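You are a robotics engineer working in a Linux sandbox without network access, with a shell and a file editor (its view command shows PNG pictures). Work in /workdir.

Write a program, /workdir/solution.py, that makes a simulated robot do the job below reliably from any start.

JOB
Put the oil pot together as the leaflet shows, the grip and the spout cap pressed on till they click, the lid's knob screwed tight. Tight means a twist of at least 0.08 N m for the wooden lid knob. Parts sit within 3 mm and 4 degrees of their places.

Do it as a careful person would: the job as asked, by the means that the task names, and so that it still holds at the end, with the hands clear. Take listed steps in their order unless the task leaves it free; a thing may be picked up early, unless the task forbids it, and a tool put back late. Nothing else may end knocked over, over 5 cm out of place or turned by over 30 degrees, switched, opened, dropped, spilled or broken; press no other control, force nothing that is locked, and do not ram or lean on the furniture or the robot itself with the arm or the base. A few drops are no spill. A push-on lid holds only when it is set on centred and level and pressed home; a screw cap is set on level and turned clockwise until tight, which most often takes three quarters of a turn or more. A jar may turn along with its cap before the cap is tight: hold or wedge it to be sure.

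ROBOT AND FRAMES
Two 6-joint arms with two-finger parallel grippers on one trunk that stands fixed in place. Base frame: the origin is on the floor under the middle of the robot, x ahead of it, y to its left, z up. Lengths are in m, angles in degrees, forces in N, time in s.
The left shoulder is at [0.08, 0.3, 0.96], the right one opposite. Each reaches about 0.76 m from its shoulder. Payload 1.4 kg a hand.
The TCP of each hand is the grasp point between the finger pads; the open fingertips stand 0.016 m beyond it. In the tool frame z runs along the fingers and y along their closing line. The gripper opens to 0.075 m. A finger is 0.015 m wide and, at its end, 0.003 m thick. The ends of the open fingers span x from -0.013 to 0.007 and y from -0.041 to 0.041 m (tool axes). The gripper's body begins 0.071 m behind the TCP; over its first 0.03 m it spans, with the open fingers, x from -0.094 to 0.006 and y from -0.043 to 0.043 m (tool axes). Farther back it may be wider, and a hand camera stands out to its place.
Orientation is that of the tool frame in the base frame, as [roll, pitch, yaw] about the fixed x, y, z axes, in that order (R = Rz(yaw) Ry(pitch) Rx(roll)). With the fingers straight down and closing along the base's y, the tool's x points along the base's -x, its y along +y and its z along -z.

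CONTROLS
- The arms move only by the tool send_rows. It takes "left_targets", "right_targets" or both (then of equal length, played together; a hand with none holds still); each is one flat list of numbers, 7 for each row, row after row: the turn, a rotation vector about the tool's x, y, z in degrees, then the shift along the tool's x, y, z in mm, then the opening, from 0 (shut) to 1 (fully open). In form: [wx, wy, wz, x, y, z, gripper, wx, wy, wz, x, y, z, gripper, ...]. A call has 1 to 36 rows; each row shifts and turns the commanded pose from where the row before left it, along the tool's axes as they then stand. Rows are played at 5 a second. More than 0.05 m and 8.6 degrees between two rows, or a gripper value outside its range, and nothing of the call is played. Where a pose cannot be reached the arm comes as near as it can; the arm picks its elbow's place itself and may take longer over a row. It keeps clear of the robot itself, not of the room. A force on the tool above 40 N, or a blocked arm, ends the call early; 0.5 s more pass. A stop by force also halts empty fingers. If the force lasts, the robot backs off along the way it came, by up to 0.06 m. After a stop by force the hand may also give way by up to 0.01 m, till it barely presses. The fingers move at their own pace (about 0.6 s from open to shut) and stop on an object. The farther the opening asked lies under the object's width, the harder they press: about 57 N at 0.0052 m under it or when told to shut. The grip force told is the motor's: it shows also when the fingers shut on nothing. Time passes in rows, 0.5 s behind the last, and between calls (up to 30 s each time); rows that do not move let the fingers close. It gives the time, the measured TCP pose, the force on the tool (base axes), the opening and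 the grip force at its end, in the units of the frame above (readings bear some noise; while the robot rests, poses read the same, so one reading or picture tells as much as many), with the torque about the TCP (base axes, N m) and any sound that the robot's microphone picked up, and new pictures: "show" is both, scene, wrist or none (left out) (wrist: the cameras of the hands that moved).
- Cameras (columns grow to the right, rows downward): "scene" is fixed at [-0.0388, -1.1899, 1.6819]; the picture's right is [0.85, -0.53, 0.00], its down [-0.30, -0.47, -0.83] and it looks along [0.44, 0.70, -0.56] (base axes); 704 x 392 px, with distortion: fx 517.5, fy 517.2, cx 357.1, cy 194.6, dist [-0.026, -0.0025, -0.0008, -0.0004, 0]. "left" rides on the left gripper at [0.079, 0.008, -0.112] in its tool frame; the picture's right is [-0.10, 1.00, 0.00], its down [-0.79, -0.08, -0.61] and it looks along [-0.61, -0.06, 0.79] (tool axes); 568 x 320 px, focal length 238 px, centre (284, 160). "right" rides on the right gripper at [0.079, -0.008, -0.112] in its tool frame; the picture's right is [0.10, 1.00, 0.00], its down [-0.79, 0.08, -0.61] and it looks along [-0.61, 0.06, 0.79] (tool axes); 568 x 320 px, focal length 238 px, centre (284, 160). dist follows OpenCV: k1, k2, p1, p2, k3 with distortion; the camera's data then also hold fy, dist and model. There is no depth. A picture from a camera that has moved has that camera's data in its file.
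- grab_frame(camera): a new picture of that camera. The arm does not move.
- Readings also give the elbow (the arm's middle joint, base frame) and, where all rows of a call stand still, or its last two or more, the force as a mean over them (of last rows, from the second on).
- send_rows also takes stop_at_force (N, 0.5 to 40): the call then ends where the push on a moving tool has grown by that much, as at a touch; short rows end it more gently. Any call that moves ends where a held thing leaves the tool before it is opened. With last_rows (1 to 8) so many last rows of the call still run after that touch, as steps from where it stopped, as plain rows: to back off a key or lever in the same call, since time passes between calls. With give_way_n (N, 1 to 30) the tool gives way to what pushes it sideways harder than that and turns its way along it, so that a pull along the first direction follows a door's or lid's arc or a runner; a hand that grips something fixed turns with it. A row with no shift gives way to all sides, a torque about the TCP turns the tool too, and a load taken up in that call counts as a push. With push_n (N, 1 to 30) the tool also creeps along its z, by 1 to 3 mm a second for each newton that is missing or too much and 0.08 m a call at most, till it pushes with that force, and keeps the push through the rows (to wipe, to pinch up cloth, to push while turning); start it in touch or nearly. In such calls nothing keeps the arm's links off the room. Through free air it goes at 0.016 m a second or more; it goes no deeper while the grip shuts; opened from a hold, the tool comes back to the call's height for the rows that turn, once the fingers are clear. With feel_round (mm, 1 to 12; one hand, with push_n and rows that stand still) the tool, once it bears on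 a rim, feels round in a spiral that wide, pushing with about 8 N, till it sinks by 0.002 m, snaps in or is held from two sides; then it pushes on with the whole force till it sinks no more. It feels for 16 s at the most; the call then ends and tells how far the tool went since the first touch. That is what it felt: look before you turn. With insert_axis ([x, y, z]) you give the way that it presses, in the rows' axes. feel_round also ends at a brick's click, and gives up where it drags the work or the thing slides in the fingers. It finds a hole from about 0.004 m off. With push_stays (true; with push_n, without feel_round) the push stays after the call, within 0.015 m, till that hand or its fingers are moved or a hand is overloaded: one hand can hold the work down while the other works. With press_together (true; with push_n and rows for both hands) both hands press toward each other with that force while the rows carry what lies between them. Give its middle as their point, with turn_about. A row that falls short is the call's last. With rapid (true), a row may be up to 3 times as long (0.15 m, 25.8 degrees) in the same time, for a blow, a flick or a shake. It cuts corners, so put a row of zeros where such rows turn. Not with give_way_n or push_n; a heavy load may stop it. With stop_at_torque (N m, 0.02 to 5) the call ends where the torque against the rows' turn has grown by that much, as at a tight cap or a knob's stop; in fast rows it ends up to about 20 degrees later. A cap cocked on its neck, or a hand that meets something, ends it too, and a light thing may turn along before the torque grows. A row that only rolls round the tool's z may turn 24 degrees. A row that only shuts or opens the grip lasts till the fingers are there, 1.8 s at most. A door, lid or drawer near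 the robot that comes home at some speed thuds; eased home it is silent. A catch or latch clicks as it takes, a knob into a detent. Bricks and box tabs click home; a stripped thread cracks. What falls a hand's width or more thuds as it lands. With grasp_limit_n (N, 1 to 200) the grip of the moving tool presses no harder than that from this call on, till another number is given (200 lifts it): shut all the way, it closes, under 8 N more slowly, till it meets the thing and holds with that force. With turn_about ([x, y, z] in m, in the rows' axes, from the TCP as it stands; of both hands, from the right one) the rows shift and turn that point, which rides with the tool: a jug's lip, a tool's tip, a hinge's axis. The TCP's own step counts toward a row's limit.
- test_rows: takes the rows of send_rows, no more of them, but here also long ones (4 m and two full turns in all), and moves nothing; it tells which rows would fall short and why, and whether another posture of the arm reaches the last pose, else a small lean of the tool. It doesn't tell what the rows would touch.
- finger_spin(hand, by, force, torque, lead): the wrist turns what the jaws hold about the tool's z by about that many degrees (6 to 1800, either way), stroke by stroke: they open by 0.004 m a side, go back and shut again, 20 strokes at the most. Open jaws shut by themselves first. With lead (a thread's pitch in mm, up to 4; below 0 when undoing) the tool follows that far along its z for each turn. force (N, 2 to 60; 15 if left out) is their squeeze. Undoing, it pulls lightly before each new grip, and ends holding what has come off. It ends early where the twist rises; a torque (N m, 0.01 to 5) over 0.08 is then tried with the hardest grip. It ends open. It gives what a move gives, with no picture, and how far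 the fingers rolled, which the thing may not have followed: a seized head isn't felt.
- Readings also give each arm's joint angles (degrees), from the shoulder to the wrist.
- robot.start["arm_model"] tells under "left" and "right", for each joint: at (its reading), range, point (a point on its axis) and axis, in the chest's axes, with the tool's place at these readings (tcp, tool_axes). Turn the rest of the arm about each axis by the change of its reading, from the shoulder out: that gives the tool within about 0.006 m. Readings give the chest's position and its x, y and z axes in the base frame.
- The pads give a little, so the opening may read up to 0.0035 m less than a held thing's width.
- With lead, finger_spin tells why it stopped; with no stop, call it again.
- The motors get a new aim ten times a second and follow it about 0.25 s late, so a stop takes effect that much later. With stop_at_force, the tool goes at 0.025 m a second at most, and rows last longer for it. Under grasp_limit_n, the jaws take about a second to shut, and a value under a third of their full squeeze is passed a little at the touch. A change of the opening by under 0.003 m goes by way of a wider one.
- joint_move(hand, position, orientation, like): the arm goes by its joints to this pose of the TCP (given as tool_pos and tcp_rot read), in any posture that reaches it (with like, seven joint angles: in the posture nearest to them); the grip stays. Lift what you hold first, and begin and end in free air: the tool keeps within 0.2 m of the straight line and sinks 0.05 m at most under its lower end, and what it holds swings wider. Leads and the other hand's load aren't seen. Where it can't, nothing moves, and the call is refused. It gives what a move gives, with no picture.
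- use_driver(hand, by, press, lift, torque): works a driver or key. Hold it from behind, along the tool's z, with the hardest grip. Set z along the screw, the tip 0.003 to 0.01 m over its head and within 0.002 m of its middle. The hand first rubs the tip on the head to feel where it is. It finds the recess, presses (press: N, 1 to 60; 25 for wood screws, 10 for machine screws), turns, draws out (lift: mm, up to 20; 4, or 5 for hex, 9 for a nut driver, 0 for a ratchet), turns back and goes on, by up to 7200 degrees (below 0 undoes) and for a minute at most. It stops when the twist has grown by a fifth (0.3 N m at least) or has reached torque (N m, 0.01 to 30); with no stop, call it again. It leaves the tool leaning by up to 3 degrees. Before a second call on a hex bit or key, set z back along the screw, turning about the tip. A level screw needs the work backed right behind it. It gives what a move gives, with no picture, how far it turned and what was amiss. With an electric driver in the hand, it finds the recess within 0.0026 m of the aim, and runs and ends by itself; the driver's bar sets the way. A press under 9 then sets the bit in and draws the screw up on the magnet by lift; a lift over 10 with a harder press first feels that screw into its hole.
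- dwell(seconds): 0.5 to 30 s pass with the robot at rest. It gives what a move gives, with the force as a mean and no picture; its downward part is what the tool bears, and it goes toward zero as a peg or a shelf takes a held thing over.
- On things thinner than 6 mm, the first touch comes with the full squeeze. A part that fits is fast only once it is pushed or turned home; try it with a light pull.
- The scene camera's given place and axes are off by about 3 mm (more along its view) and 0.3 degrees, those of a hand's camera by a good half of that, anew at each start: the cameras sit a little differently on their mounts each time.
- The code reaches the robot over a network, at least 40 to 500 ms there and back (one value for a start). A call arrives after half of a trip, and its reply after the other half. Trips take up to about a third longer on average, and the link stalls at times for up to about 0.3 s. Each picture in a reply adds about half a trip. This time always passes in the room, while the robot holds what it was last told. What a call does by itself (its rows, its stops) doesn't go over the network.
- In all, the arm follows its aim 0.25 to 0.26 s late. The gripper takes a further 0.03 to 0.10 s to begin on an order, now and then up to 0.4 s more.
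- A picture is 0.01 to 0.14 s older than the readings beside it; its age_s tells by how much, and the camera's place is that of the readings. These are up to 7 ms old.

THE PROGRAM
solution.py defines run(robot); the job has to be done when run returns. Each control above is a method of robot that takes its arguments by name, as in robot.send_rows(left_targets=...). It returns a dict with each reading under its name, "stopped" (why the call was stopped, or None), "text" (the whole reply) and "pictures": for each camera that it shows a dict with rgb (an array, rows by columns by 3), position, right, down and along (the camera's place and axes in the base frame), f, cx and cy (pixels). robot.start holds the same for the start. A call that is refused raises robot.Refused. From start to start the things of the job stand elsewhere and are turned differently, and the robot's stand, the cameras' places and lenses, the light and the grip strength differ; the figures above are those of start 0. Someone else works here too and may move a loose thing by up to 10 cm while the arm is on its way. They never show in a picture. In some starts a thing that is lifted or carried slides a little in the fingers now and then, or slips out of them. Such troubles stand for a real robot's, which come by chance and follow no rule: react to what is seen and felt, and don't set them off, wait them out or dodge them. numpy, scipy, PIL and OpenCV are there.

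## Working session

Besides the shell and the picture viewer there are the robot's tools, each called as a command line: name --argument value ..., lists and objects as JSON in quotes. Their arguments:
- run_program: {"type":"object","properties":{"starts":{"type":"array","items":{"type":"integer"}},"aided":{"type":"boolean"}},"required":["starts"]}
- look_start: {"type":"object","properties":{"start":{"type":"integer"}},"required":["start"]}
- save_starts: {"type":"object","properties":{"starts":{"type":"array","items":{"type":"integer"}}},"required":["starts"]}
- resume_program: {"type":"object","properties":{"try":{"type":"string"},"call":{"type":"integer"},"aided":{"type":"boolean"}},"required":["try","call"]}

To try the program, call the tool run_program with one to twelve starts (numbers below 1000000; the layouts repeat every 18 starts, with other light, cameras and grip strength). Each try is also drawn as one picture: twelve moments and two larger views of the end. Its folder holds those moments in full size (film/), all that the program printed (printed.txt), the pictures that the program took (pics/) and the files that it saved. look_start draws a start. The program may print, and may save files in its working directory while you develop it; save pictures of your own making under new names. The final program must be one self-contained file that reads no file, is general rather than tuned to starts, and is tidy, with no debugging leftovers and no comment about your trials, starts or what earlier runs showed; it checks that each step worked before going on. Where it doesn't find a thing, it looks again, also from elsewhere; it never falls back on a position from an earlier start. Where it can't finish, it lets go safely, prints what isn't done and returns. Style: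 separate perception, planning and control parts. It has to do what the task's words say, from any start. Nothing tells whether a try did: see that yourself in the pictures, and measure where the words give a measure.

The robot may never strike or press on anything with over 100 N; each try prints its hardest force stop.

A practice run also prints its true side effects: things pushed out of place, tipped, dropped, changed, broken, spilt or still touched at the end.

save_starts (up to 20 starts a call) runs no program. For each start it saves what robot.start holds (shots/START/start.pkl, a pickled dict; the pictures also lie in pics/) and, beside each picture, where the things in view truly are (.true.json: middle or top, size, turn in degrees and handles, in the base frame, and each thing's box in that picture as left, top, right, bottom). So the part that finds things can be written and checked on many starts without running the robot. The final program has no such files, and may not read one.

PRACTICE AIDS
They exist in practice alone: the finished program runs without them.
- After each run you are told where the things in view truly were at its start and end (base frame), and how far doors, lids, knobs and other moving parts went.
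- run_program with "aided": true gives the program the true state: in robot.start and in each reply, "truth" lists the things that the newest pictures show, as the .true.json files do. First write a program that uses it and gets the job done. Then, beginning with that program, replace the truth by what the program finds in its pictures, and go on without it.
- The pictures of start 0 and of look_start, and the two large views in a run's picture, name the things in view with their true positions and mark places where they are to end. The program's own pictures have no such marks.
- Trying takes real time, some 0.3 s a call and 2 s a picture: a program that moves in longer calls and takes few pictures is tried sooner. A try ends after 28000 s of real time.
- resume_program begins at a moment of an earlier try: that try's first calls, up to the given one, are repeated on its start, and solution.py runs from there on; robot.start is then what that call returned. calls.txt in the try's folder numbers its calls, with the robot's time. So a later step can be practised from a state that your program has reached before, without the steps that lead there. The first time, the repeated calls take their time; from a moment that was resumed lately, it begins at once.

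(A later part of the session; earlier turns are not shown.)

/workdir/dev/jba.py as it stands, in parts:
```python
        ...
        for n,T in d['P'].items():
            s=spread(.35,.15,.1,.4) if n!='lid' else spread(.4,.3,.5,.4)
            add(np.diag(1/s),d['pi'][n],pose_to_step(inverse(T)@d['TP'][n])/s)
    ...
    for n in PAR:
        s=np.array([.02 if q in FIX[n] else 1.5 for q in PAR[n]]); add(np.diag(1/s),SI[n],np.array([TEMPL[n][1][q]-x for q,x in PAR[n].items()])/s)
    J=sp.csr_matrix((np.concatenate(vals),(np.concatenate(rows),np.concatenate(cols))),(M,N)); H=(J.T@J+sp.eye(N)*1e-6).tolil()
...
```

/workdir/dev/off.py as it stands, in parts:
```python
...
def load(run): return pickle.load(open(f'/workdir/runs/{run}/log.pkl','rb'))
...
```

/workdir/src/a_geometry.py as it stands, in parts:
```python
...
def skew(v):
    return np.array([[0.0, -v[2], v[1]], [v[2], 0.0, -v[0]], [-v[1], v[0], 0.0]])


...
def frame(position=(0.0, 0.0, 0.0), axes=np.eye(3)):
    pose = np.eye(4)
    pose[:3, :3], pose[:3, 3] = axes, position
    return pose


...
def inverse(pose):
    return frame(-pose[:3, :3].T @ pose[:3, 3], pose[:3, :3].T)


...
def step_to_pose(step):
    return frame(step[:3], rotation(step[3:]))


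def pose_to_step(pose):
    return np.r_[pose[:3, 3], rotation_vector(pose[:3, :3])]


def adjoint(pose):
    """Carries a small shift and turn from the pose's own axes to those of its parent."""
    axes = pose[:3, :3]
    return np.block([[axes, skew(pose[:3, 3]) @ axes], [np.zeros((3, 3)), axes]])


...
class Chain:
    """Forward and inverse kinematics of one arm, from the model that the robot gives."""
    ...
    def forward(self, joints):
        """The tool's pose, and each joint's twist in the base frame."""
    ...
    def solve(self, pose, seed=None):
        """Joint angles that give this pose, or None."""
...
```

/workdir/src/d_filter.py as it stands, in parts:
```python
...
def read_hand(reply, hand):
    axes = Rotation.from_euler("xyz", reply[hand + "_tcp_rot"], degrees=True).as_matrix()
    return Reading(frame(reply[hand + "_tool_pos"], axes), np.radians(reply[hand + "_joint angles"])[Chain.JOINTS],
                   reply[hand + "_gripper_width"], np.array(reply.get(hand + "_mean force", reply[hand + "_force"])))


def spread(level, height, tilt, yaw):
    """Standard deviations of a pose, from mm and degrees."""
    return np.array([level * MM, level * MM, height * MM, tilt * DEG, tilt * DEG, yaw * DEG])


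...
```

```bash
cd /workdir && export OMP_NUM_THREADS=1; sed -i "s/s=spread(.35,.15,.1,.4) if n!='lid' else spread(.4,.3,.5,.4)/s=spread(.35,.01,.02,.4) if n!='lid' or d['run']=='007_start3' else spread(.4,.3,.5,.4)/; s/s=np.array(\[.02 if q in FIX\[n\] else 1.5/s=np.array([.1 if q in FIX[n] else 0.5/" dev/jba.py; python dev/jba.py 007_start1 007_start3 007_start7 | tail -15 | grep -v "^007"
cat > dev/em.py <<'E'
exec(open('/workdir/dev/off.py').read())
from scipy.optimize import least_squares
DD=pickle.load(open('/workdir/dev/jba.pkl','rb'))
U=spread(1,1,1,1)
for d in DD:
    L=load(d['run'])
    for hi,h in enumerate(HANDS):
        ch=Chain(L[0],h); ks=[k for k in range(len(d['ids'])) if d['hand'][k]==hi and (d['n'][k]>=12 or len(d['seen'][k])>=3)]
        R=[read_hand(L[d['ids'][k]],h) for k in ks]
        def res(x):
            o=[]
            for k,r in zip(ks,R):
                T,tw=ch.forward(r.joints); lev=(skew(T[:3,3])@tw[3:]-tw[:3])[2,1:4]
                e=x[:6]*DEG; e[1:4]+=x[6:9]*DEG*lev
                C=ch.forward(r.joints+e)[0]@inverse(T)@d['told'][k]@step_to_pose(x[9:15]*U)
                M=inverse(d['told'][k])@r.pose
                o.append(pose_to_step(inverse(C@M)@d['C'][k]@M)/U)
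            return np.array(o)
        s=least_squares(lambda x:np.r_[(res(x)/([.5]*3+[.15]*3)).ravel(),x/np.r_[[2]*6,[2.5]*3,2,2,2,.25,.25,.25]],np.zeros(15),loss='soft_l1')
        r=res(s.x); print(d['run'],h,s.x[:6],s.x[6:9],s.x[9:],'rms',r.std(0))
        if len(sys.argv)>1 and sys.argv[1]==d['run']:
            for k,rr,e in zip(ks,R,r):
                T,tw=ch.forward(rr.joints); dq=np.linalg.solve(tw,adjoint(T)@(e*U))/DEG
                i=d['ids'][k]; prev=read_hand(L[i-2] if 'left_tool_pos' in L[i-2] else L[i-3],h).joints
                qc=ch.solve(frame(*L[i]['cmd']),rr.joints)
                print(i,d['n'][k],(rr.joints/DEG).round(),e.round(1),'dq',dq,'mv',((rr.joints-prev)/DEG).round().astype(int),'cmd',((qc-rr.joints)/DEG).round(1))
E
python dev/em.py 007_start1
```

```text
17 [0.21 0.19 0.23] 80838 0.36
pot rb=54.5(0.1) rw=57.9(0.0) zb=3.0(0.0) zr=98.9(0.0) ri=56.0(0.0) fr=4.6(0.1) cz0=21.5(0.1) cr=12.0(0.0) cz1=21.7(0.1) pr=4.7(0.0) pz0=60.2(0.1) pr1=5.0(0.1) pz1=60.5(0.1) px=97.0(0.0) tr=7.6(0.0) sz0=78.3(0.1) sr=11.0(0.0) sz1=82.3(0.1) nr=7.0(0.0) nz0=91.5(0.1) nr1=4.7(0.0) nz1=93.3(0.0) hr=4.4(0.0) sx=-84.2(0.0) aw=8.0(0.0) az=19.3(0.1) rr=57.0(0.0)
cup fr=30.3(0.0) z1=32.4(0.1) r1=51.4(0.1) r2=52.6(0.0) z2=33.7(0.0) z3=58.7(0.0) rf=59.5(0.0) z4=58.1(0.0) r3=51.2(0.0) zt=78.1(0.0) r4=51.1(0.0) z5=32.1(0.0) r5=30.8(0.0) z6=31.7(0.1) z7=0.3(0.1)
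lid r0=43.0(0.5) zr=8.1(0.1) rr=55.4(0.0) rb=11.7(0.0) z1=16.3(0.1) z2=25.6(0.1) rs=2.7(0.0) z3=35.0(0.1)
strainer r0=29.0(0.2) r1=48.4(0.1) z1=24.3(0.1) rf=55.5(0.0) zt=23.5(0.0) r2=47.6(0.0) r3=30.9(0.0) z3=2.2(0.1) aw=11.2(0.0) al=81.9(0.1) az=23.7(0.1)
cartridge r0=24.3(0.2) r1=27.8(0.0) z0=2.1(0.1) z1=9.0(0.1) z2=34.3(0.0) z3=37.9(0.4) r2=28.1(0.0) zt=40.5(0.0)
grip r=13.9(0.0) z1=60.8(0.0) r2=9.1(0.0) zt=65.9(0.0)
knob r0=10.6(0.0) z0=12.0(0.5) r=16.9(0.0) z1=13.0(0.1) z2=21.9(0.0) r2=13.0(0.0) zt=26.1(0.0)
cap r=10.9(0.0) z1=15.7(0.1) r2=9.1(0.0) zt=17.8(0.0)
{'pot': [0.3, -0.1, 0.0, 0.0, -0.0, 0.3], 'cup': [-0.7, 0.4, 0.0, -0.0, -0.0, 0.0], 'lid': [0.7, -0.0, -0.3, 0.3, 0.5, -0.0], 'strainer': [0.3, -0.2, -0.0, -0.0, -0.0, 0.3], 'cartridge': [0.4, -0.0, -0.0, 0.0, 0.0, 0.0], 'grip': [0.7, 0.2, -0.0, 0.0, 0.0, -0.0], 'knob': [0.4, -0.2, 0.0, -0.0, -0.0, 0.0], 'cap': [-0.1, 0.1, 0.0, -0.0, -0.0, -0.0]}
{'pot': [-0.1, -0.4, -0.0, -0.0, 0.0, 0.3], 'cup': [0.1, 0.0, 0.0, 0.0, 0.0, 0.0], 'lid': [0.1, -0.1, -0.0, 0.0, 0.0, 0.0], 'strainer': [0.0, -0.1, 0.0, -0.0, 0.0, 0.4], 'cartridge': [0.4, 0.1, -0.0, -0.0, 0.0, 0.0], 'grip': [0.1, 0.1, 0.0, -0.0, 0.0, 0.0], 'knob': [-0.1, 0.1, -0.0, -0.0, 0.0, -0.0], 'cap': [0.2, -0.2, 0.0, -0.0, 0.0, 0.0]}
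{'pot': [-0.3, -0.5, 0.0, 0.1, -0.0, 0.1], 'cup': [1.3, -0.3, -0.0, 0.1, -0.1, -0.0], 'lid': [1.5, -0.9, 2.0, -3.6, -0.8, -0.0], 'strainer': [0.0, -0.5, -0.0, 0.0, -0.0, 0.0], 'cartridge': [-0.0, -0.2, -0.0, -0.0, 0.0, -0.0], 'grip': [0.1, 0.1, 0.0, 0.0, 0.0, 0.0], 'knob': [-0.6, 0.3, 0.0, 0.0, 0.0, -0.0], 'cap': [0.0, -0.3, -0.0, 0.0, -0.0, -0.0]}
007_start1 left [-0.05 -1.5   1.69 -0.64 -0.43  2.54] [ 2.43 -3.22  3.5 ] [ 0.22 -1.88 -0.01 -0.28  0.11  0.05] rms [1.12 0.85 0.69 0.27 0.16 0.19]
3 69 [-22.  -2. 102.  75.  90.  -2.] [-1.5  0.7  0.   0.4 -0.1 -0.2] dq [-0.44  0.3  -0.32 -0.02 -0.48 -0.23] mv [-55 -11   8   3  -2 -34] cmd [-0.  -0.1 -0.2  0.5 -0.4 -0.2]
53 49 [-20.  19.  80.  77.  90.   0.] [-2.   1.2 -0.8  0.4  0.  -0.3] dq [-0.43  0.48 -0.86  0.38 -0.46 -0.15] mv [  2  21 -22   2   0   2] cmd [-0.   0.3 -0.3  0.4 -0.  -0.1]
55 26 [10. 19. 80. 77. 90.  0.] [-0.3  0.8  0.7  0.2 -0.1 -0.1] dq [-0.21 -0.05  0.2  -0.27 -0.18 -0.1 ] mv [30  0  0  0  0  0] cmd [-0.   0.4 -0.4  0.3  0.3 -0. ]
57 36 [40. 18. 80. 77. 90.  0.] [ 0.7 -0.8  1.5 -0.2  0.1 -0.1] dq [ 0.23 -0.02  0.38 -0.22  0.26  0.32] mv [30  0  0  0  0  0] cmd [-0.   0.5 -0.4  0.2  0.1 -0.1]
59 74 [-16.  17.  90.  59.  90.  -0.] [-1.2  0.5  0.1  0.4 -0.2 -0.1] dq [-0.28  0.09 -0.14 -0.14 -0.48 -0.14] mv [-56  -1  11 -18   0  -1] cmd [ 0.3  0.3 -0.1 -0.2 -0.2  0.5]
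63 3 [-19.   6. 126.  27.  77. -31.] [-1.7  0.4  0.3  0.  -0.5 -0. ] dq [-0.06 -0.05  0.09 -0.5  -0.31  0.06] mv [ -3 -27  36 -30 -13 -30] cmd [-0.1 -0.5  0.2 -0.1 -0.3  0.2]
67 37 [-16.  -6. 150.  -9.  91.   0.] [-2.3 -0.2  0.3  0.4 -0.2 -0.2] dq [-0.27  0.09 -0.33  0.03 -0.6  -0.02] mv [ -2 -11  24 -36 -12 -30] cmd [-0.3 -0.6  0.4 -0.2 -0.6 -0.1]
70 35 [12. 41. 54. 71. 90.  0.] [-0.   1.3 -0.5  0.2 -0.1 -0.1] dq [-0.27 -0.16  0.16 -0.11 -0.31 -0.14] mv [ 28  24 -37  12   0   0] cmd [-0.   1.  -1.4  0.7 -0.1 -0.1]
74 37 [ 10.  22.  95.  42.  78. -29.] [-0.3 -0.3 -0.7 -0.1  0.1  0.1] dq [ 0.09 -0.07 -0.09  0.17  0.12 -0.05] mv [ -2 -32  51 -37 -12 -29] cmd [-0.2 -0.1  0.1 -0.  -0.5 -0.4]
76 62 [ 14.  22.  95.  42. 102.  29.] [-1.6  1.4 -0.3  0.3  0.1 -0.2] dq [-0.45 -0.07 -0.12  0.04 -0.53 -0.25] mv [ 4  0  0  0 25 59] cmd [ 0.2  0.2 -0.2  0.3  0.6  0.3]
78 45 [ 12.   8. 124.   3.  90.   0.] [-1.  -0.2 -1.   0.1 -0.2  0.1] dq [ 0.   -0.22 -0.02  0.09 -0.1  -0.14] mv [ -2 -13  29 -38 -12 -29] cmd [-0.2 -0.4  0.4 -0.3 -0.5 -0.1]
81 120 [34. 47. 46. 62. 90.  0.] [ 1.2 -0.1 -0.6 -0.1 -0.   0.1] dq [ 0.07 -0.61  1.09 -0.51  0.15 -0.07] mv [ 22   5  -7 -10   0   0] cmd [ 0.1  1.  -1.7  1.   0.1 -0. ]
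83 98 [34. 55. 37. 68. 90.  0.] [ 1.3  0.7 -0.5 -0.2 -0.1  0. ] dq [-0.02 -0.83  1.57 -0.79  0.15 -0.05] mv [ 0  8 -9  6  0  0] cmd [-0.   1.  -2.1  1.   0.1 -0. ]
85 42 [ 31.  33.  75.  47.  75. -29.] [ 0.8 -1.7 -0.1 -0.2  0.2  0.3] dq [ 0.27 -0.32  0.52 -0.14  0.38 -0.09] mv [ -3 -22  37 -21 -15 -29] cmd [-0.1 -0.5  0.1  0.  -0.5 -0.3]
87 44 [ 37.  33.  75.  46. 106.  29.] [ 0.1  1.1 -0.   0.  -0.   0. ] dq [-0.11 -0.22  0.38 -0.24 -0.05 -0.15] mv [ 6 -1  0  0 31 58] cmd [0.2 0.2 0.  0.1 0.2 0.2]
89 99 [ 34.  20. 104.  12.  91.   0.] [ 0.9 -1.  -1.1  0.   0.   0.4] dq [ 0.18 -0.29  0.38 -0.08  0.11 -0.27] mv [ -2 -13  29 -35 -15 -29] cmd [-0.2 -0.3  0.1  0.  -0.6 -0.3]
92 90 [40. 36. 64. 67. 90. -0.] [ 1.1 -0.1  0.9 -0.3  0.1 -0. ] dq [ 0.14 -0.12  0.46 -0.23  0.37  0.16] mv [  6 -12  19   5   0   0] cmd [ 0.2 -0.5  0.2  0.2  0.2  0.3]
94 32 [40. 50. 59. 71. 91.  0.] [ 0.8  0.   0.1 -0.3  0.  -0.1] dq [ 0.11 -0.18  0.37 -0.14  0.35  0.21] mv [ 1 14 -5  3  1  1] cmd [-0.3  3.3  1.  -3.3 -0.6 -0.4]
96 36 [ 40.  24. 114.   8.  91.   0.] [ 0.4 -0.1  0.4 -0.2  0.   0.4] dq [ 0.14  0.08  0.01 -0.06  0.27 -0.26] mv [  0 -26  55 -63   0   0] cmd [-0.3 -0.5  0.3 -0.2 -0.7 -0.3]
99 85 [37. 21. 86. 61. 90.  0.] [ 0.9 -1.4  1.  -0.2  0.1  0.1] dq [ 0.31 -0.01  0.28 -0.15  0.27  0.16] mv [ -3 -15  22  -7   0   0] cmd [-0.3 -0.6  0.8 -0.4 -0.1 -0. ]
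101 29 [36. 35. 80. 65. 90. -0.] [ 0.1 -0.9  1.2 -0.3  0.   0. ] dq [ 0.24  0.07  0.16 -0.2   0.26  0.19] mv [ 0 14 -6  5  0  0] cmd [-0.1  0.4 -0.6  0.3  0.   0.1]
103 63 [ 36.   6. 124.  15.  90.   0.] [ 0.7 -0.5  0.2 -0.2  0.1  0.3] dq [ 0.22  0.03  0.06  0.01  0.29 -0.14] mv [  0 -29  44 -50   0   0] cmd [ 0.  -0.2  0.3 -0.3  0.1 -0. ]
106 75 [-22.  -2. 102.  75.  90.  -2.] [-1.3 -0.1 -0.5  0.5 -0.  -0.2] dq [-0.29  0.28 -0.41  0.12 -0.51 -0.14] mv [-58 -22  15  16   0  -2] cmd [-0.   0.1 -0.6  0.4 -0.3  0.2]
007_start1 right [-0.54 -0.1  -2.31  1.91 -0.43 -3.25] [ 0.87  5.75 -1.63] [ 2.92 -0.59  7.32  0.45 -0.09 -0.2 ] rms [0.59 2.05 0.67 0.28 0.15 0.13]
6 73 [-22.  -2. 102.  75.  90.  -2.] [ 0.6  3.   0.4 -0.4 -0.1  0.1] dq [ 0.36 -0.18  0.28 -0.14 -0.4   0.47] mv [-22  -1  -4   4   0  -2] cmd [-0.2 -0.1  0.   0.3 -0.2 -0.1]
9 46 [-20.  18.  80.  77.  90.  -0.] [-0.   3.2 -0.3 -0.4 -0.1  0.2] dq [ 0.3  -0.05 -0.01  0.   -0.38  0.51] mv [  2  20 -21   2   0   2] cmd [ 0.2  0.9 -0.9  0.6 -0.   0.2]
11 21 [10. 18. 80. 77. 90.  0.] [-0.9  0.8 -0.3  0.3  0.   0.1] dq [ 0.24  0.23 -0.39  0.18  0.27  0.3 ] mv [30  0  0  0  0  0] cmd [-0.2  0.7 -0.9  0.5  0.2 -0.1]
13 17 [40. 19. 80. 78. 90.  0.] [ 0.  -3.2  1.7  0.5  0.3 -0. ] dq [-0.28  0.23  0.1  -0.08  0.48 -0.31] mv [30  0 -1  0  0  0] cmd [-0.2  0.4 -0.2 -0.   0.2 -0.2]
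15 26 [  9.   9. 101.  57.  90.  -0.] [-0.3  0.4 -0.2  0.1 -0.   0. ] dq [ 0.15  0.04 -0.11  0.07  0.18  0.17] mv [-31 -10  21 -20   0   0] cmd [ 0.2 -0.4 -0.   0.  -0.1  0.2]
17 0 [  9.  26. 103.  51.  90.  -0.] [ 0.1 -0.1 -0.1  0.1  0.1  0. ] dq [ 0.05  0.05 -0.07  0.12  0.14  0.06] mv [ 0 17  2 -6  0  0] cmd [ 0.2  0.5 -0.9  0.2 -0.1  0.4]
19 7 [  9.   0. 141.   4.  90.  -0.] [ 0.7 -0.7  0.6 -0.1 -0.  -0. ] dq [-0.23  0.07  0.2  -0.32 -0.28 -0.21] mv [  0 -26  38 -46   0   0] cmd [ 0.2 -0.2  0.3 -0.5  0.1  0.3]
22 70 [-8. 16. 93. 58. 90. -1.] [-0.3  3.1 -1.  -0.2 -0.1  0. ] dq [ 0.39 -0.13 -0.07  0.07 -0.14  0.39] mv [-17   7  -9   2   0   0] cmd [ 0.4  0.2 -0.4  0.3 -0.   0.6]
24 26 [-8. 31. 91. 58. 90. -0.] [ 0.2  2.3 -0.8 -0.  -0.   0.1] dq [ 0.32 -0.11 -0.03  0.13 -0.01  0.46] mv [ 0 16 -2 -1  0  0] cmd [ 0.1  0.5 -0.6  0.1 -0.   0.2]
26 63 [ -8.   5. 132.   9.  90.  -0.] [ 0.2  2.3  0.  -0.5 -0.1  0.2] dq [ 0.13 -0.06  0.15 -0.19 -0.4   0.33] mv [  0 -26  41 -49   0   0] cmd [ 0.1 -0.5  0.4 -0.4  0.2  0.1]
29 31 [14. 37. 62. 68. 90.  0.] [-1.2  0.2 -1.   0.1  0.   0.1] dq [ 0.04  0.33 -0.83  0.52  0.06  0.11] mv [ 22  21 -31   9   0   0] cmd [ 0.   1.1 -1.6  1.4  0.2 -0. ]
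33 17 [ 16.  23. 106.  30. 102.  29.] [ 1.3  0.4 -0.9  0.1 -0.1  0. ] dq [ 0.23 -0.27  0.33 -0.06  0.22  0.24] mv [  2 -31  51 -41  12  29] cmd [ 0.4 -0.1 -0.1 -0.1  0.7  0.6]
35 7 [ 12.  22. 106.  30.  77. -30.] [-0.8 -1.5  0.  -0.1  0.2 -0. ] dq [-0.13  0.43 -0.75  0.59 -0.06 -0.19] mv [ -4  -1   0   0 -25 -59] cmd [ 0.   0.4 -0.1 -0.1 -0.2  0.1]
37 17 [ 14.  13. 133. -10.  90.  -0.] [ 0.6 -1.8  1.  -0.3 -0.  -0.1] dq [-0.45  0.24  0.06 -0.32 -0.58 -0.4 ] mv [  2 -10  27 -40  12  30] cmd [ 0.2 -0.2  0.3 -0.6  0.5  0.2]
40 65 [35. 47. 47. 59. 90. -0.] [-0.4 -0.4 -0.   0.2  0.1 -0.2] dq [ 0.05  0.36 -0.73  0.48  0.27 -0.16] mv [ 21  10 -14  -9   0   0] cmd [ 0.1  1.2 -1.7  0.6  0.1  0.1]
42 46 [35. 54. 39. 65. 90. -0.] [-0.3 -0.7  0.   0.3  0.2 -0.2] dq [ 0.02  0.65 -1.29  0.87  0.26 -0.18] mv [ 0  7 -8  6  0  0] cmd [ 0.1  1.4 -2.3  1.4 -0.   0.1]
44 37 [ 38.  33.  75.  45. 107.  29.] [ 0.7 -0.7  0.1  0.3 -0.2 -0.2] dq [ 0.11 -0.23  0.51 -0.33  0.41 -0.13] mv [  3 -21  36 -20  17  29] cmd [-0.  -0.1 -0.3 -0.2  0.1  0.2]
46 32 [ 32.  33.  75.  45.  73. -29.] [-0.4 -2.9  0.4  0.1  0.4 -0.1] dq [-0.16  0.84 -1.43  1.01  0.19 -0.4 ] mv [ -6  -1   0   0 -34 -58] cmd [-0.1  0.4 -0.1 -0.1 -0.2 -0.2]
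48 58 [ 35.  22. 102.  12.  90.  -0.] [-0.  -2.8  0.3  0.1 -0.  -0.2] dq [-0.34  0.04  0.   -0.07 -0.16 -0.45] mv [  3 -11  27 -32  16  29] cmd [ 0.2 -0.2 -0.2 -0.2  0.3  0.3]
51 69 [-22.  -2. 102.  75.  90.  -2.] [ 0.2  3.2  0.6 -0.5 -0.1  0.1] dq [ 0.37 -0.1   0.23 -0.16 -0.45  0.45] mv [-57 -49  56  16   0  -2] cmd [ 0.  -0.1 -0.6  0.4 -0.1 -0.1]
007_start3 left [ 0.12 -0.39 -0.08  0.75  1.42  0.9 ] [1.07 0.07 1.16] [-2.05 -0.62 -0.41 -0.15  0.12  0.16] rms [0.69 1.16 0.89 0.32 0.19 0.2 ]
007_start3 right [ 0.33 -1.21  0.45 -0.45  1.25 -2.95] [1.62 0.31 0.15] [ 4.69  0.75  0.03  0.14 -0.02 -0.15] rms [1.43 0.65 0.88 0.17 0.09 0.09]
007_start7 left [-0.63  0.07 -2.49  2.73  0.29 -2.95] [ 0.39  6.79 -2.27] [-3.01  1.68  8.29  0.22 -0.05  0.07] rms [1.18 4.22 1.17 0.44 0.24 0.22]
007_start7 right [-0.15 -0.6  -0.93  0.57  0.57 -5.03] [ 1.11  3.51 -1.5 ] [ 2.41  2.94  0.1   0.19 -0.02 -0.13] rms [0.89 1.26 0.57 0.21 0.13 0.12]
```

```bash
cd /workdir && export OMP_NUM_THREADS=1; cat > dev/em.py <<'E'
exec(open('/workdir/dev/off.py').read())
from scipy.optimize import least_squares
DD=pickle.load(open('/workdir/dev/jba.pkl','rb'))
U=spread(1,1,1,1); Z=1e-4
PRI={'base':np.r_[[2]*6,[2.5]*3,2,2,2,.25,.25,.25,20,20,20,1,1,1,[Z]*6,[Z]*6],
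'baseT':np.r_[[2]*6,[2.5]*3,2,2,2,.25,.25,.25,20,20,20,Z,Z,Z,[Z]*6,[Z]*6],
'baseT+gain':np.r_[[2]*6,[2.5]*3,2,2,2,.25,.25,.25,20,20,20,Z,Z,Z,[1]*6,[Z]*6],
'baseT+lash':np.r_[[2]*6,[2.5]*3,2,2,2,.25,.25,.25,20,20,20,Z,Z,Z,[Z]*6,[.2]*6],
'baseT+mount':np.r_[[2]*6,[2.5]*3,5,5,5,2,2,2,20,20,20,Z,Z,Z,[Z]*6,[Z]*6]}
for mode in sys.argv[1].split(','):
 print(mode)
 for d in DD:
    L=load(d['run'])
    for hi,h in enumerate(HANDS):
        ch=Chain(L[0],h); ks=[k for k in range(len(d['ids'])) if d['hand'][k]==hi and (d['n'][k]>=12 or len(d['seen'][k])>=3)]
        R=[read_hand(L[d['ids'][k]],h) for k in ks]
        MV=[]
        for k,r in zip(ks,R):
            s=np.zeros(6); q=read_hand(L[0],h).joints
            for rr in L[1:d['ids'][k]+1]:
                if 'left_tool_pos' in rr: q2=read_hand(rr,h).joints; s=np.clip(s+(q2-q)/(.3*DEG),-1,1); q=q2
            MV.append(s)
        def res(x):
            o=[]
            for k,r,mv in zip(ks,R,MV):
                T,tw=ch.forward(r.joints); lev=(skew(T[:3,3])@tw[3:]-tw[:3])[2,1:4]
                e=x[:6]*DEG+x[21:27]/100*(r.joints-ch.home)+x[27:33]*DEG*mv; e[1:4]+=x[6:9]*DEG*lev
                Bm=frame(ch.base)@step_to_pose(x[15:21]*U)@frame(-ch.base)
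                C=Bm@ch.forward(r.joints+e)[0]@inverse(T)@d['told'][k]@step_to_pose(x[9:15]*U)
                M=inverse(d['told'][k])@r.pose
                o.append(pose_to_step(inverse(C@M)@d['C'][k]@M)/U)
            return np.array(o)
        P=PRI[mode]; on=P>Z; full=lambda y:(np.eye(len(P))[:,on]@y)
        s=least_squares(lambda y:np.r_[(res(full(y))/([.4]*3+[.1]*3)).ravel(),y/P[on]],np.zeros(on.sum()),loss='soft_l1',ftol=1e-4); x=full(s.x)
        r=res(x); print(d['run'][-2:],h[0],x[:6].round(1),x[6:9].round(1),x[9:15].round(1),x[15:][on[15:]].round(2),'rms',r.std(0))
        if len(sys.argv)>2 and sys.argv[2]==d['run']:
            for k,rr,e,mv in zip(ks,R,r,MV):
                T,tw=ch.forward(rr.joints); dq=np.linalg.solve(tw,adjoint(T)@(e*U))/DEG
                print(d['ids'][k],d['n'][k],(rr.joints/DEG).round(),e.round(1),'dq',dq,'mv',mv.round().astype(int))
E
python dev/em.py base,baseT,baseT+gain,baseT+lash,baseT+mount
```

```text
base
t1 l [-0.1 -0.9  0.9 -0.5 -0.9  2.6] [ 2.  -1.2  1.4] [-0.8  0.6  1.   0.   0.1  0.1] [-1.2   2.74 -3.5   0.17 -0.78  0.02] rms [0.27 0.63 0.42 0.07 0.08 0.08]
t1 r [-0.1 -0.1 -0.2  2.  -0.5 -2.8] [1.2 0.5 1.4] [-0.  -0.4  3.5  0.3 -0.1 -0.1] [ 7.03  1.19 -3.88 -0.2  -0.99 -0.02] rms [0.18 0.53 0.19 0.06 0.06 0.06]
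t3 l [ 0.3 -0.2  0.6  0.7  1.4  1.2] [ 1.4 -0.7  1.3] [-0.7 -0.1 -1.6 -0.   0.   0. ] [ 3.37  0.4  -2.38  0.04 -1.02 -0.08] rms [0.3  0.65 1.02 0.09 0.13 0.1 ]
t3 r [ 0.2 -0.6  0.3 -0.4  1.3 -3.1] [1.2 0.3 0.7] [ 1.1  0.6 -1.   0.1  0.2  0. ] [-1.18  4.48 -1.01 -0.02 -0.45  0.04] rms [0.18 0.47 0.49 0.07 0.05 0.07]
t7 l [-0.  -0.2  1.   2.3  0.3 -2.4] [ 1.9 -1.5  2.9] [ 0.2 -0.9  1.5  0.1  0.1  0.1] [11.31 -1.5  -1.8  -0.06 -1.1   0.01] rms [1.12 0.99 1.05 0.23 0.15 0.14]
t7 r [ 0.  -0.   0.1  0.6  0.7 -4.9] [1.1 0.7 0.8] [-0.5  1.8 -2.2 -0.1  0.   0. ] [ 3.35  3.23 -0.8   0.12 -0.75  0.01] rms [0.39 0.55 0.42 0.06 0.07 0.09]
baseT
t1 l [-0.1 -1.8  1.1 -0.2 -0.6  2.5] [ 2.9 -2.3  1.9] [-1.5  1.   0.6 -0.2  0.2  0.2] [-1.22  2.59 -3.89] rms [0.4  0.56 0.7  0.27 0.15 0.19]
t1 r [-0.1 -1.4 -0.3  2.1 -0.2 -2.9] [2.4 1.1 0.7] [ 0.8 -0.1  3.7  0.2 -0.1 -0.1] [ 6.33  1.6  -3.72] rms [0.27 0.69 0.56 0.29 0.12 0.15]
t3 l [ 0.4 -1.1  0.9  1.   1.6  1.1] [ 1.9 -2.1  1.9] [-1.2  0.3 -1.8 -0.4  0.1  0.1] [ 3.09  0.09 -2.69] rms [0.48 0.63 0.95 0.34 0.18 0.22]
t3 r [ 0.2 -1.   0.3 -0.3  1.4 -3.1] [1.3 0.3 0.6] [ 1.5  0.7 -0.8  0.   0.1 -0. ] [-1.51  4.59 -0.78] rms [0.29 0.46 0.52 0.16 0.08 0.09]
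t7 l [-0.  -1.3  0.8  2.6  0.5 -2.5] [ 1.9 -1.3  2.6] [ 0.1 -0.7  1.7 -0.1  0.1  0.1] [10.83 -1.52 -2.18] rms [1.09 1.02 1.04 0.43 0.22 0.22]
t7 r [-0.  -0.8 -0.   0.6  0.8 -5. ] [1.3 1.3 0.3] [-0.   1.9 -1.8 -0.1  0.1  0. ] [ 2.61  3.29 -0.46] rms [0.47 0.56 0.39 0.22 0.11 0.13]
baseT+gain
t1 l [-0.1 -1.3  0.6 -0.3 -0.6  2.6] [ 1.3 -0.1  0.2] [-1.4 -0.1  1.2 -0.3  0.2  0.2] [-0.86  2.09 -2.79  0.1   0.39 -0.34 -0.47 -0.03  0.29] rms [0.4  0.54 0.71 0.27 0.15 0.17]
t1 r [-0.2 -1.2 -0.1  2.1 -0.2 -2.9] [1.9 1.2 1.7] [ 0.8 -1.   3.9 -0.  -0.1 -0.1] [ 7.29  2.04 -2.32  0.32 -0.07 -0.24  0.05 -0.37  0.36] rms [0.24 0.69 0.55 0.3  0.11 0.11]
t3 l [ 0.4 -0.7  0.2  1.   1.6  1.1] [ 0.3  0.2 -0.6] [-1.1 -0.4 -1.2 -0.4  0.1  0.1] [ 3.2  -0.36 -2.36  0.03  0.47 -0.3  -0.63 -0.13  0.52] rms [0.48 0.61 0.94 0.34 0.18 0.2 ]
t3 r [ 0.2 -0.5 -0.1 -0.3  1.4 -3.2] [0.1 1.7 0.9] [ 1.4 -0.4 -0.1 -0.1  0.1 -0. ] [-1.64  4.63  0.87 -0.08  0.48  0.05  0.15 -0.4   0.16] rms [0.26 0.44 0.47 0.16 0.07 0.1 ]
t7 l [ 0.  -0.9  0.4  2.5  0.5 -2.4] [0.6 0.5 0.5] [ 0.1 -1.9  2.2 -0.1  0.1  0.1] [11.55 -1.92 -1.23  0.2   0.29 -0.35 -0.57  0.22  0.26] rms [1.13 1.02 1.   0.45 0.21 0.2 ]
t7 r [-0.  -0.6 -0.1  0.6  0.8 -5. ] [0.9 1.7 1.1] [-0.1  1.5 -1.4 -0.2  0.  -0. ] [ 2.54  3.24  0.46 -0.05  0.14  0.09  0.25 -0.21  0.44] rms [0.46 0.55 0.39 0.22 0.1  0.12]
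baseT+lash
t1 l [-0.  -1.8  1.4 -0.3 -0.6  2.6] [ 3.3 -3.7  2.3] [-1.3  1.4 -0.4 -0.1  0.2  0.2] [-1.3   2.57 -4.56 -0.08 -0.04  0.01 -0.01  0.01  0.01] rms [0.35 0.36 0.66 0.26 0.14 0.19]
t1 r [-0.1 -1.5 -0.1  1.9 -0.2 -2.9] [2.7 0.4 0.9] [ 0.7  0.3  2.7  0.4 -0.  -0.1] [ 6.19  1.5  -4.26 -0.03 -0.04 -0.01  0.    0.11 -0.06] rms [0.24 0.69 0.56 0.28 0.11 0.15]
t3 l [ 0.4 -1.   1.   0.8  1.6  1.1] [ 2.  -3.3  2.8] [-1.2  0.5 -2.6 -0.2  0.1  0.1] [ 2.51  0.08 -2.85 -0.1  -0.02  0.05  0.05 -0.05 -0.04] rms [0.44 0.43 0.9  0.31 0.18 0.22]
t3 r [ 0.2 -0.9  0.2 -0.4  1.4 -3.1] [1.3 0.4 0.9] [ 1.4  0.4 -1.1  0.1  0.1 -0. ] [-1.45  4.44 -0.62 -0.05  0.02  0.03  0.02  0.   -0.02] rms [0.23 0.34 0.51 0.16 0.07 0.08]
t7 l [ 0.1 -1.1  0.5  2.6  0.5 -2.4] [ 1.6 -1.   3.3] [ 0.2 -1.6  1.4  0.1  0.1  0.1] [10.98 -1.03 -2.05 -0.08  0.09  0.08  0.04  0.03  0.01] rms [1.05 0.95 0.99 0.42 0.21 0.23]
t7 r [ 0.  -0.7 -0.1  0.4  0.9 -4.9] [1.2 1.3 0.3] [-0.2  1.8 -2.7  0.1  0.1  0.1] [ 2.41  3.24 -0.51 -0.07 -0.   -0.   -0.    0.08 -0.02] rms [0.4  0.45 0.4  0.2  0.1  0.12]
baseT+mount
t1 l [-0.1 -1.8  1.1 -0.2 -0.7  2.1] [ 2.9 -2.3  1.9] [-2.4  1.1  0.7 -0.2  0.5 -0.1] [-1.22  2.62 -3.98] rms [0.38 0.55 0.7  0.27 0.15 0.19]
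t1 r [-0.2 -1.4 -0.3  2.  -0.2 -1.9] [2.4 1.2 0.7] [-1.3 -0.3  3.8  0.2  0.5 -1. ] [ 6.29  1.54 -3.45] rms [0.27 0.69 0.56 0.29 0.12 0.15]
t3 l [ 0.4 -1.1  0.9  1.1  1.6  1.1] [ 1.9 -2.3  1.9] [-1.4  0.4 -1.9 -0.4  0.2  0.1] [ 3.15  0.09 -2.81] rms [0.47 0.63 0.94 0.34 0.19 0.22]
t3 r [ 0.2 -1.   0.3 -0.3  1.4 -2. ] [1.3 0.3 0.6] [-0.9  0.7 -0.9  0.   0.8 -0.9] [-1.51  4.58 -0.88] rms [0.29 0.46 0.52 0.16 0.08 0.09]
t7 l [-0.  -1.2  0.9  2.5  0.4 -2. ] [ 1.8 -1.3  2.8] [ 1.  -1.4  2.1 -0.1 -0.2  0.5] [10.84 -1.45 -1.  ] rms [1.09 1.01 1.04 0.43 0.21 0.22]
t7 r [-0.  -0.8 -0.   0.6  0.8 -4. ] [1.3 1.2 0.3] [-2.2  2.  -2.  -0.1  0.7 -0.8] [ 2.61  3.31 -0.71] rms [0.47 0.56 0.39 0.22 0.11 0.13]
```

```bash
cd /workdir && export OMP_NUM_THREADS=1; sed -i "s/^PRI={/PRI={'bl':np.r_[.5,.7,1,3,3,3,[2]*3,2,2,2,.25,.25,.25,20,20,20,1,1,1,[Z]*6,[.2]*6],/" dev/em.py; python dev/em.py bl 007_start7
```

```text
bl
t1 l [-0.  -0.7  0.8 -0.5 -0.8  2.6] [ 1.8 -1.3  1.5] [-0.7  0.4  0.4  0.   0.1  0.1] [-1.27  2.71 -3.39  0.16 -0.78  0.07 -0.08  0.    0.   -0.01 -0.03 -0.03] rms [0.22 0.37 0.41 0.08 0.08 0.07]
t1 r [-0.  -0.  -0.1  2.  -0.5 -2.8] [1.2 0.1 1.7] [-0.1 -0.4  3.2  0.3 -0.1 -0.1] [ 7.15  1.15 -3.95 -0.2  -1.02 -0.05 -0.04 -0.01 -0.    0.01 -0.03 -0.01] rms [0.17 0.49 0.18 0.06 0.05 0.06]
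t3 l [0.1 0.  0.5 0.6 1.5 1.2] [ 1.3 -1.   1.4] [-0.7 -0.2 -2.4  0.1  0.   0. ] [ 3.01  0.32 -2.25  0.02 -0.99 -0.35 -0.09 -0.    0.01  0.   -0.02 -0.05] rms [0.26 0.4  0.95 0.08 0.12 0.1 ]
t3 r [ 0.1 -0.3  0.1 -0.5  1.4 -3. ] [0.8 0.9 0.7] [ 1.1 -0.  -1.3  0.2  0.2  0.1] [-1.23  4.36 -0.3  -0.04 -0.47  0.21 -0.07  0.04  0.03  0.01 -0.01 -0.03] rms [0.14 0.31 0.42 0.05 0.05 0.05]
t7 l [ 0.  -0.   0.6  2.4  0.3 -2.4] [ 1.6 -1.2  3.1] [ 0.4 -1.1  1.2  0.2  0.1  0.1] [11.18 -1.1  -2.46 -0.04 -1.11 -0.03 -0.08  0.07  0.07  0.03  0.02 -0.01] rms [1.1  0.93 1.01 0.21 0.15 0.15]
3 116 [-22.  -3. 102.  75.  90.  -2.] [ 0.  -0.  -0.2 -0.1 -0.  -0.2] dq [ 0.02 -0.01 -0.03  0.03  0.06  0.19] mv [-1 -1  1  1 -1 -1]
67 81 [-20.  19.  80.  77.  90.  -0.] [-1.6  0.2  0.   0.  -0.  -0. ] dq [-0.05  0.37 -0.52  0.14 -0.04 -0.04] mv [ 1  1 -1  1 -1  1]
69 35 [10. 19. 80. 77. 90.  0.] [ 0.2 -1.1  0.7 -0.  -0.3 -0.1] dq [ 0.16 -0.36  0.63 -0.58  0.02  0.31] mv [ 1  1 -1  1 -1  1]
71 64 [40. 19. 80. 77. 90.  0.] [ 0.   2.4 -1.3  0.3  0.   0.3] dq [-0.47  0.05 -0.36  0.36 -0.31 -0.76] mv [ 1  1 -1  1 -1  0]
73 19 [-24.  24.  81.  62.  90.  -0.] [-1.5 -0.1  0.2  0.1  0.   0.2] dq [ 0.01  0.38 -0.59  0.22 -0.1  -0.23] mv [-1  1  1 -1  0  0]
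77 40 [-26.  11. 117.  31.  77. -30.] [ 3.4 -2.5 -3.  -0.5 -0.  -0.4] dq [ 0.14 -1.34  1.34 -0.32  0.47  0.58] mv [-1 -1  1 -1 -1 -1]
81 38 [-23.  -1. 142.  -6.  90.   0.] [-0.5  0.   2.2  0.7  0.5 -0. ] dq [-0.43  0.82 -0.79  0.48 -0.97 -0.27] mv [-1 -1  1 -1 -1 -1]
84 73 [ 9. 45. 48. 71. 90.  0.] [-0.2  0.5 -0.5  0.  -0.   0. ] dq [-0.06  0.01 -0.12  0.08 -0.02 -0.06] mv [ 1  1 -1  1 -1 -1]
86 37 [ 9. 59. 33. 81. 90.  0.] [ 1.9  0.1  0.2 -0.  -0.   0. ] dq [-0.   -1.26  2.52 -1.27  0.02 -0.01] mv [ 1  1 -1  1 -1 -1]
88 51 [  7.  26.  88.  44.  77. -30.] [-0.5  0.2  0.9 -0.   0.1 -0. ] dq [ 0.07  0.24 -0.25  0.04  0.09  0.05] mv [-1 -1  1 -1 -1 -1]
90 77 [ 10.  25.  90.  43. 102.  29.] [ 0.2  0.3 -0.7 -0.   0.  -0. ] dq [-0.01 -0.12  0.04  0.13 -0.02  0.03] mv [ 1 -1  1 -1  1  1]
92 56 [  9.  12. 120.   4.  90.   0.] [ 0.5 -0.2 -0.4 -0.2 -0.1  0. ] dq [ 0.11 -0.16  0.26 -0.17  0.24  0.06] mv [-1 -1  1 -1 -1 -1]
95 114 [30. 49. 42. 68. 90.  0.] [ 0.  -0.3 -0.1  0.1 -0.   0.1] dq [ 0.02 -0.03  0.04 -0.01 -0.05 -0.07] mv [ 1  1 -1 -1 -1 -1]
97 90 [30. 56. 34. 74. 90. -0.] [ 1.1 -0.6  0.1  0.  -0.   0.1] dq [ 0.06 -0.74  1.51 -0.78 -0.03 -0.03] mv [ 1  1 -1  1 -1 -1]
99 57 [ 28.  32.  74.  51.  77. -29.] [-0.3  0.9  0.6 -0.   0.1 -0. ] dq [-0.05  0.3  -0.39  0.17  0.04 -0.06] mv [-1 -1  1 -1 -1 -1]
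101 67 [ 32.  32.  75.  50. 103.  29.] [-0.4  0.3 -0.1  0.  -0.   0. ] dq [-0.05  0.01 -0.07  0.02 -0.02 -0.05] mv [ 1 -1  1 -1  1  1]
103 100 [ 30.  17. 108.  11.  90.   0.] [ 0.   0.  -0.1 -0.1 -0.   0.1] dq [ 0.03 -0.04  0.06 -0.05  0.08 -0.07] mv [-1 -1  1 -1 -1 -1]
106 117 [-22.  -2. 102.  75.  90.  -2.] [ 0.1 -0.5  0.3 -0.  -0.  -0.2] dq [ 0.1  -0.03  0.1  -0.07  0.05  0.25] mv [-1 -1  1  1 -1 -1]
t7 r [ 0.   0.1  0.1  0.5  0.7 -4.9] [1.  0.4 1. ] [-0.5  1.8 -2.7 -0.   0.   0. ] [ 3.33  3.18 -1.01  0.1  -0.78  0.07 -0.07  0.    0.01  0.   -0.02  0.01] rms [0.33 0.4  0.43 0.07 0.07 0.07]
6 109 [-22.  -2. 102.  76.  90.  -2.] [-0.4  0.2  0.6 -0.1  0.  -0. ] dq [-0.03  0.12  0.03 -0.1  -0.12 -0.07] mv [-1 -1 -1  1 -1 -1]
9 58 [-20.  19.  80.  77.  90.  -0.] [ 0.3  0.1 -0.4  0.1 -0.   0. ] dq [ 0.03 -0.1   0.04  0.02  0.06  0.08] mv [ 1  1 -1  1 -1  1]
11 48 [10. 19. 80. 77. 90. -0.] [-0.3  0.  -0.2 -0.1  0.  -0. ] dq [-0.01  0.08 -0.15  0.09 -0.05 -0.04] mv [ 1  1 -1  1 -1  1]
13 25 [40. 19. 80. 77. 90.  0.] [-0.  -0.1 -1.7 -0.1  0.3 -0.1] dq [-0.06  0.29 -0.76  0.75 -0.13 -0.17] mv [ 1  0  0  1 -1  1]
15 140 [-2. 18. 90. 59. 90. -0.] [ 0.4  0.1 -0.2  0.   0.   0. ] dq [ 0.02 -0.09  0.09  0.    0.02  0.05] mv [-1 -1  1 -1  0  0]
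17 27 [-2. 34. 90. 56. 90. -0.] [-0.2  0.1  0.4  0.   0.1  0. ] dq [ 0.02  0.16 -0.14  0.08  0.01  0.03] mv [-1  1 -1 -1  0  1]
19 113 [ -3.   9. 132.   5.  90.  -0.] [ 0.4 -0.9 -0.   0.  -0.   0.2] dq [-0.17 -0.04  0.1  -0.07 -0.06  0.07] mv [-1 -1  1 -1 -1  1]
22 108 [ 5. 37. 61. 68. 90.  0.] [ 0.2 -0.6  0.  -0.   0.   0.1] dq [-0.09 -0.02  0.05 -0.01 -0.04  0.02] mv [ 1  1 -1  1  0  1]
24 33 [ 5. 54. 51. 74. 90.  0.] [-0.4 -0.1  0.4 -0.  -0.1  0. ] dq [-0.03  0.04  0.01 -0.12 -0.04 -0.  ] mv [ 1  1 -1  1  0  1]
26 95 [  5.  22. 109.  14.  90.   0.] [-0.1  0.7 -0.  -0.  -0.  -0. ] dq [ 0.09 -0.   -0.01 -0.01  0.03  0.06] mv [ 1 -1  1 -1  0  0]
29 62 [18. 43. 52. 72. 90.  0.] [ 0.   0.4  0.   0.  -0.  -0. ] dq [ 0.06 -0.05  0.09 -0.07  0.04  0.03] mv [ 1  1 -1  1 -1  1]
31 9 [18. 62. 40. 77. 90.  0.] [-0.1  0.2  0.4  0.1 -0.1 -0. ] dq [ 0.07 -0.08  0.23 -0.22  0.14  0.04] mv [ 1  1 -1  1  0  0]
33 40 [ 20.  26. 102.  31. 103.  30.] [ 0.1 -0.2  0.4  0.  -0.   0. ] dq [-0.03  0.02  0.07 -0.1   0.02  0.  ] mv [ 1 -1  1 -1  1  1]
35 7 [ 16.  26. 102.  31.  77. -29.] [-0.3 -0.1  0.1  0.   0.1 -0. ] dq [ 0.03  0.08 -0.14  0.08  0.05 -0.03] mv [-1 -1  1 -1 -1 -1]
37 67 [ 18.  16. 129.  -9.  89.  -0.] [-0.2 -0.6 -0.1 -0.   0.   0. ] dq [-0.11 -0.01 -0.04  0.06 -0.11 -0.06] mv [ 1 -1  1 -1  1  1]
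40 155 [38. 48. 48. 52. 90.  0.] [ 0.2  0.   0.1 -0.1  0.  -0. ] dq [-0.01 -0.03  0.1  -0.06 -0.07 -0.04] mv [ 1  1 -1 -1  1  1]
42 153 [38. 60. 28. 66. 90.  0.] [ 1.3  0.5 -0.2 -0.  -0.  -0. ] dq [ 0.06 -1.33  2.69 -1.39  0.01  0.02] mv [ 1  1 -1  1  1  1]
44 105 [ 42.  37.  71.  42. 109.  28.] [-0.1 -0.6  0.5 -0.1  0.   0. ] dq [-0.12 -0.07  0.19 -0.22 -0.17 -0.12] mv [ 1 -1  1 -1  1  1]
46 92 [ 34.  36.  72.  41.  71. -28.] [-0.2  0.1 -0.   0.1  0.  -0. ] dq [ 0.06 -0.02 -0.01 -0.01  0.14  0.03] mv [-1 -1  1 -1 -1 -1]
48 120 [38. 27. 94. 14. 90. -0.] [-0.2 -0.9  0.1 -0.1 -0.   0. ] dq [-0.14  0.02 -0.04 -0.02 -0.16 -0.09] mv [ 1 -1  1 -1  1  1]
51 66 [15. 12. 98. 57. 90.  0.] [ 0.3  0.5 -0.2  0.1 -0.  -0.1] dq [ 0.14 -0.08  0.07 -0.    0.12  0.08] mv [-1 -1  1  1  1  1]
53 7 [ 15.  30. 100.  51.  90.  -0.] [ 0.1  0.2 -0.4  0.1 -0.   0.1] dq [ 0.07 -0.07  0.01  0.05  0.1   0.12] mv [-1  1  1 -1  1  0]
55 33 [ 15.   4. 139.   2.  90.  -0.] [ 0.2 -0.5 -0.2  0.  -0.   0.1] dq [-0.11 -0.08  0.06  0.02 -0.04  0.06] mv [-1 -1  1 -1  0  0]
58 73 [28. 22. 85. 60. 90.  0.] [ 0.1 -0.1 -0.2  0.   0.  -0. ] dq [-0.01 -0.01 -0.03  0.07  0.   -0.03] mv [ 1  1 -1  1  1  1]
60 19 [28. 36. 77. 66. 90.  0.] [-0.2 -0.1 -0.1  0.  -0.1 -0. ] dq [-0.01 -0.01 -0.02 -0.03  0.   -0.01] mv [ 1  1 -1  1  1  1]
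62 77 [ 28.   7. 123.  15.  90.   0.] [ 0.2  0.5  0.1  0.  -0.  -0.1] dq [ 0.11 -0.03  0.11 -0.11  0.1   0.01] mv [ 0 -1  1 -1  0  1]
65 121 [-22.  -2. 102.  76.  90.  -2.] [-0.1  0.2 -0.1 -0.   0.  -0. ] dq [ 0.03  0.05 -0.06  0.05 -0.03  0.02] mv [-1 -1  1  1  1 -1]
```

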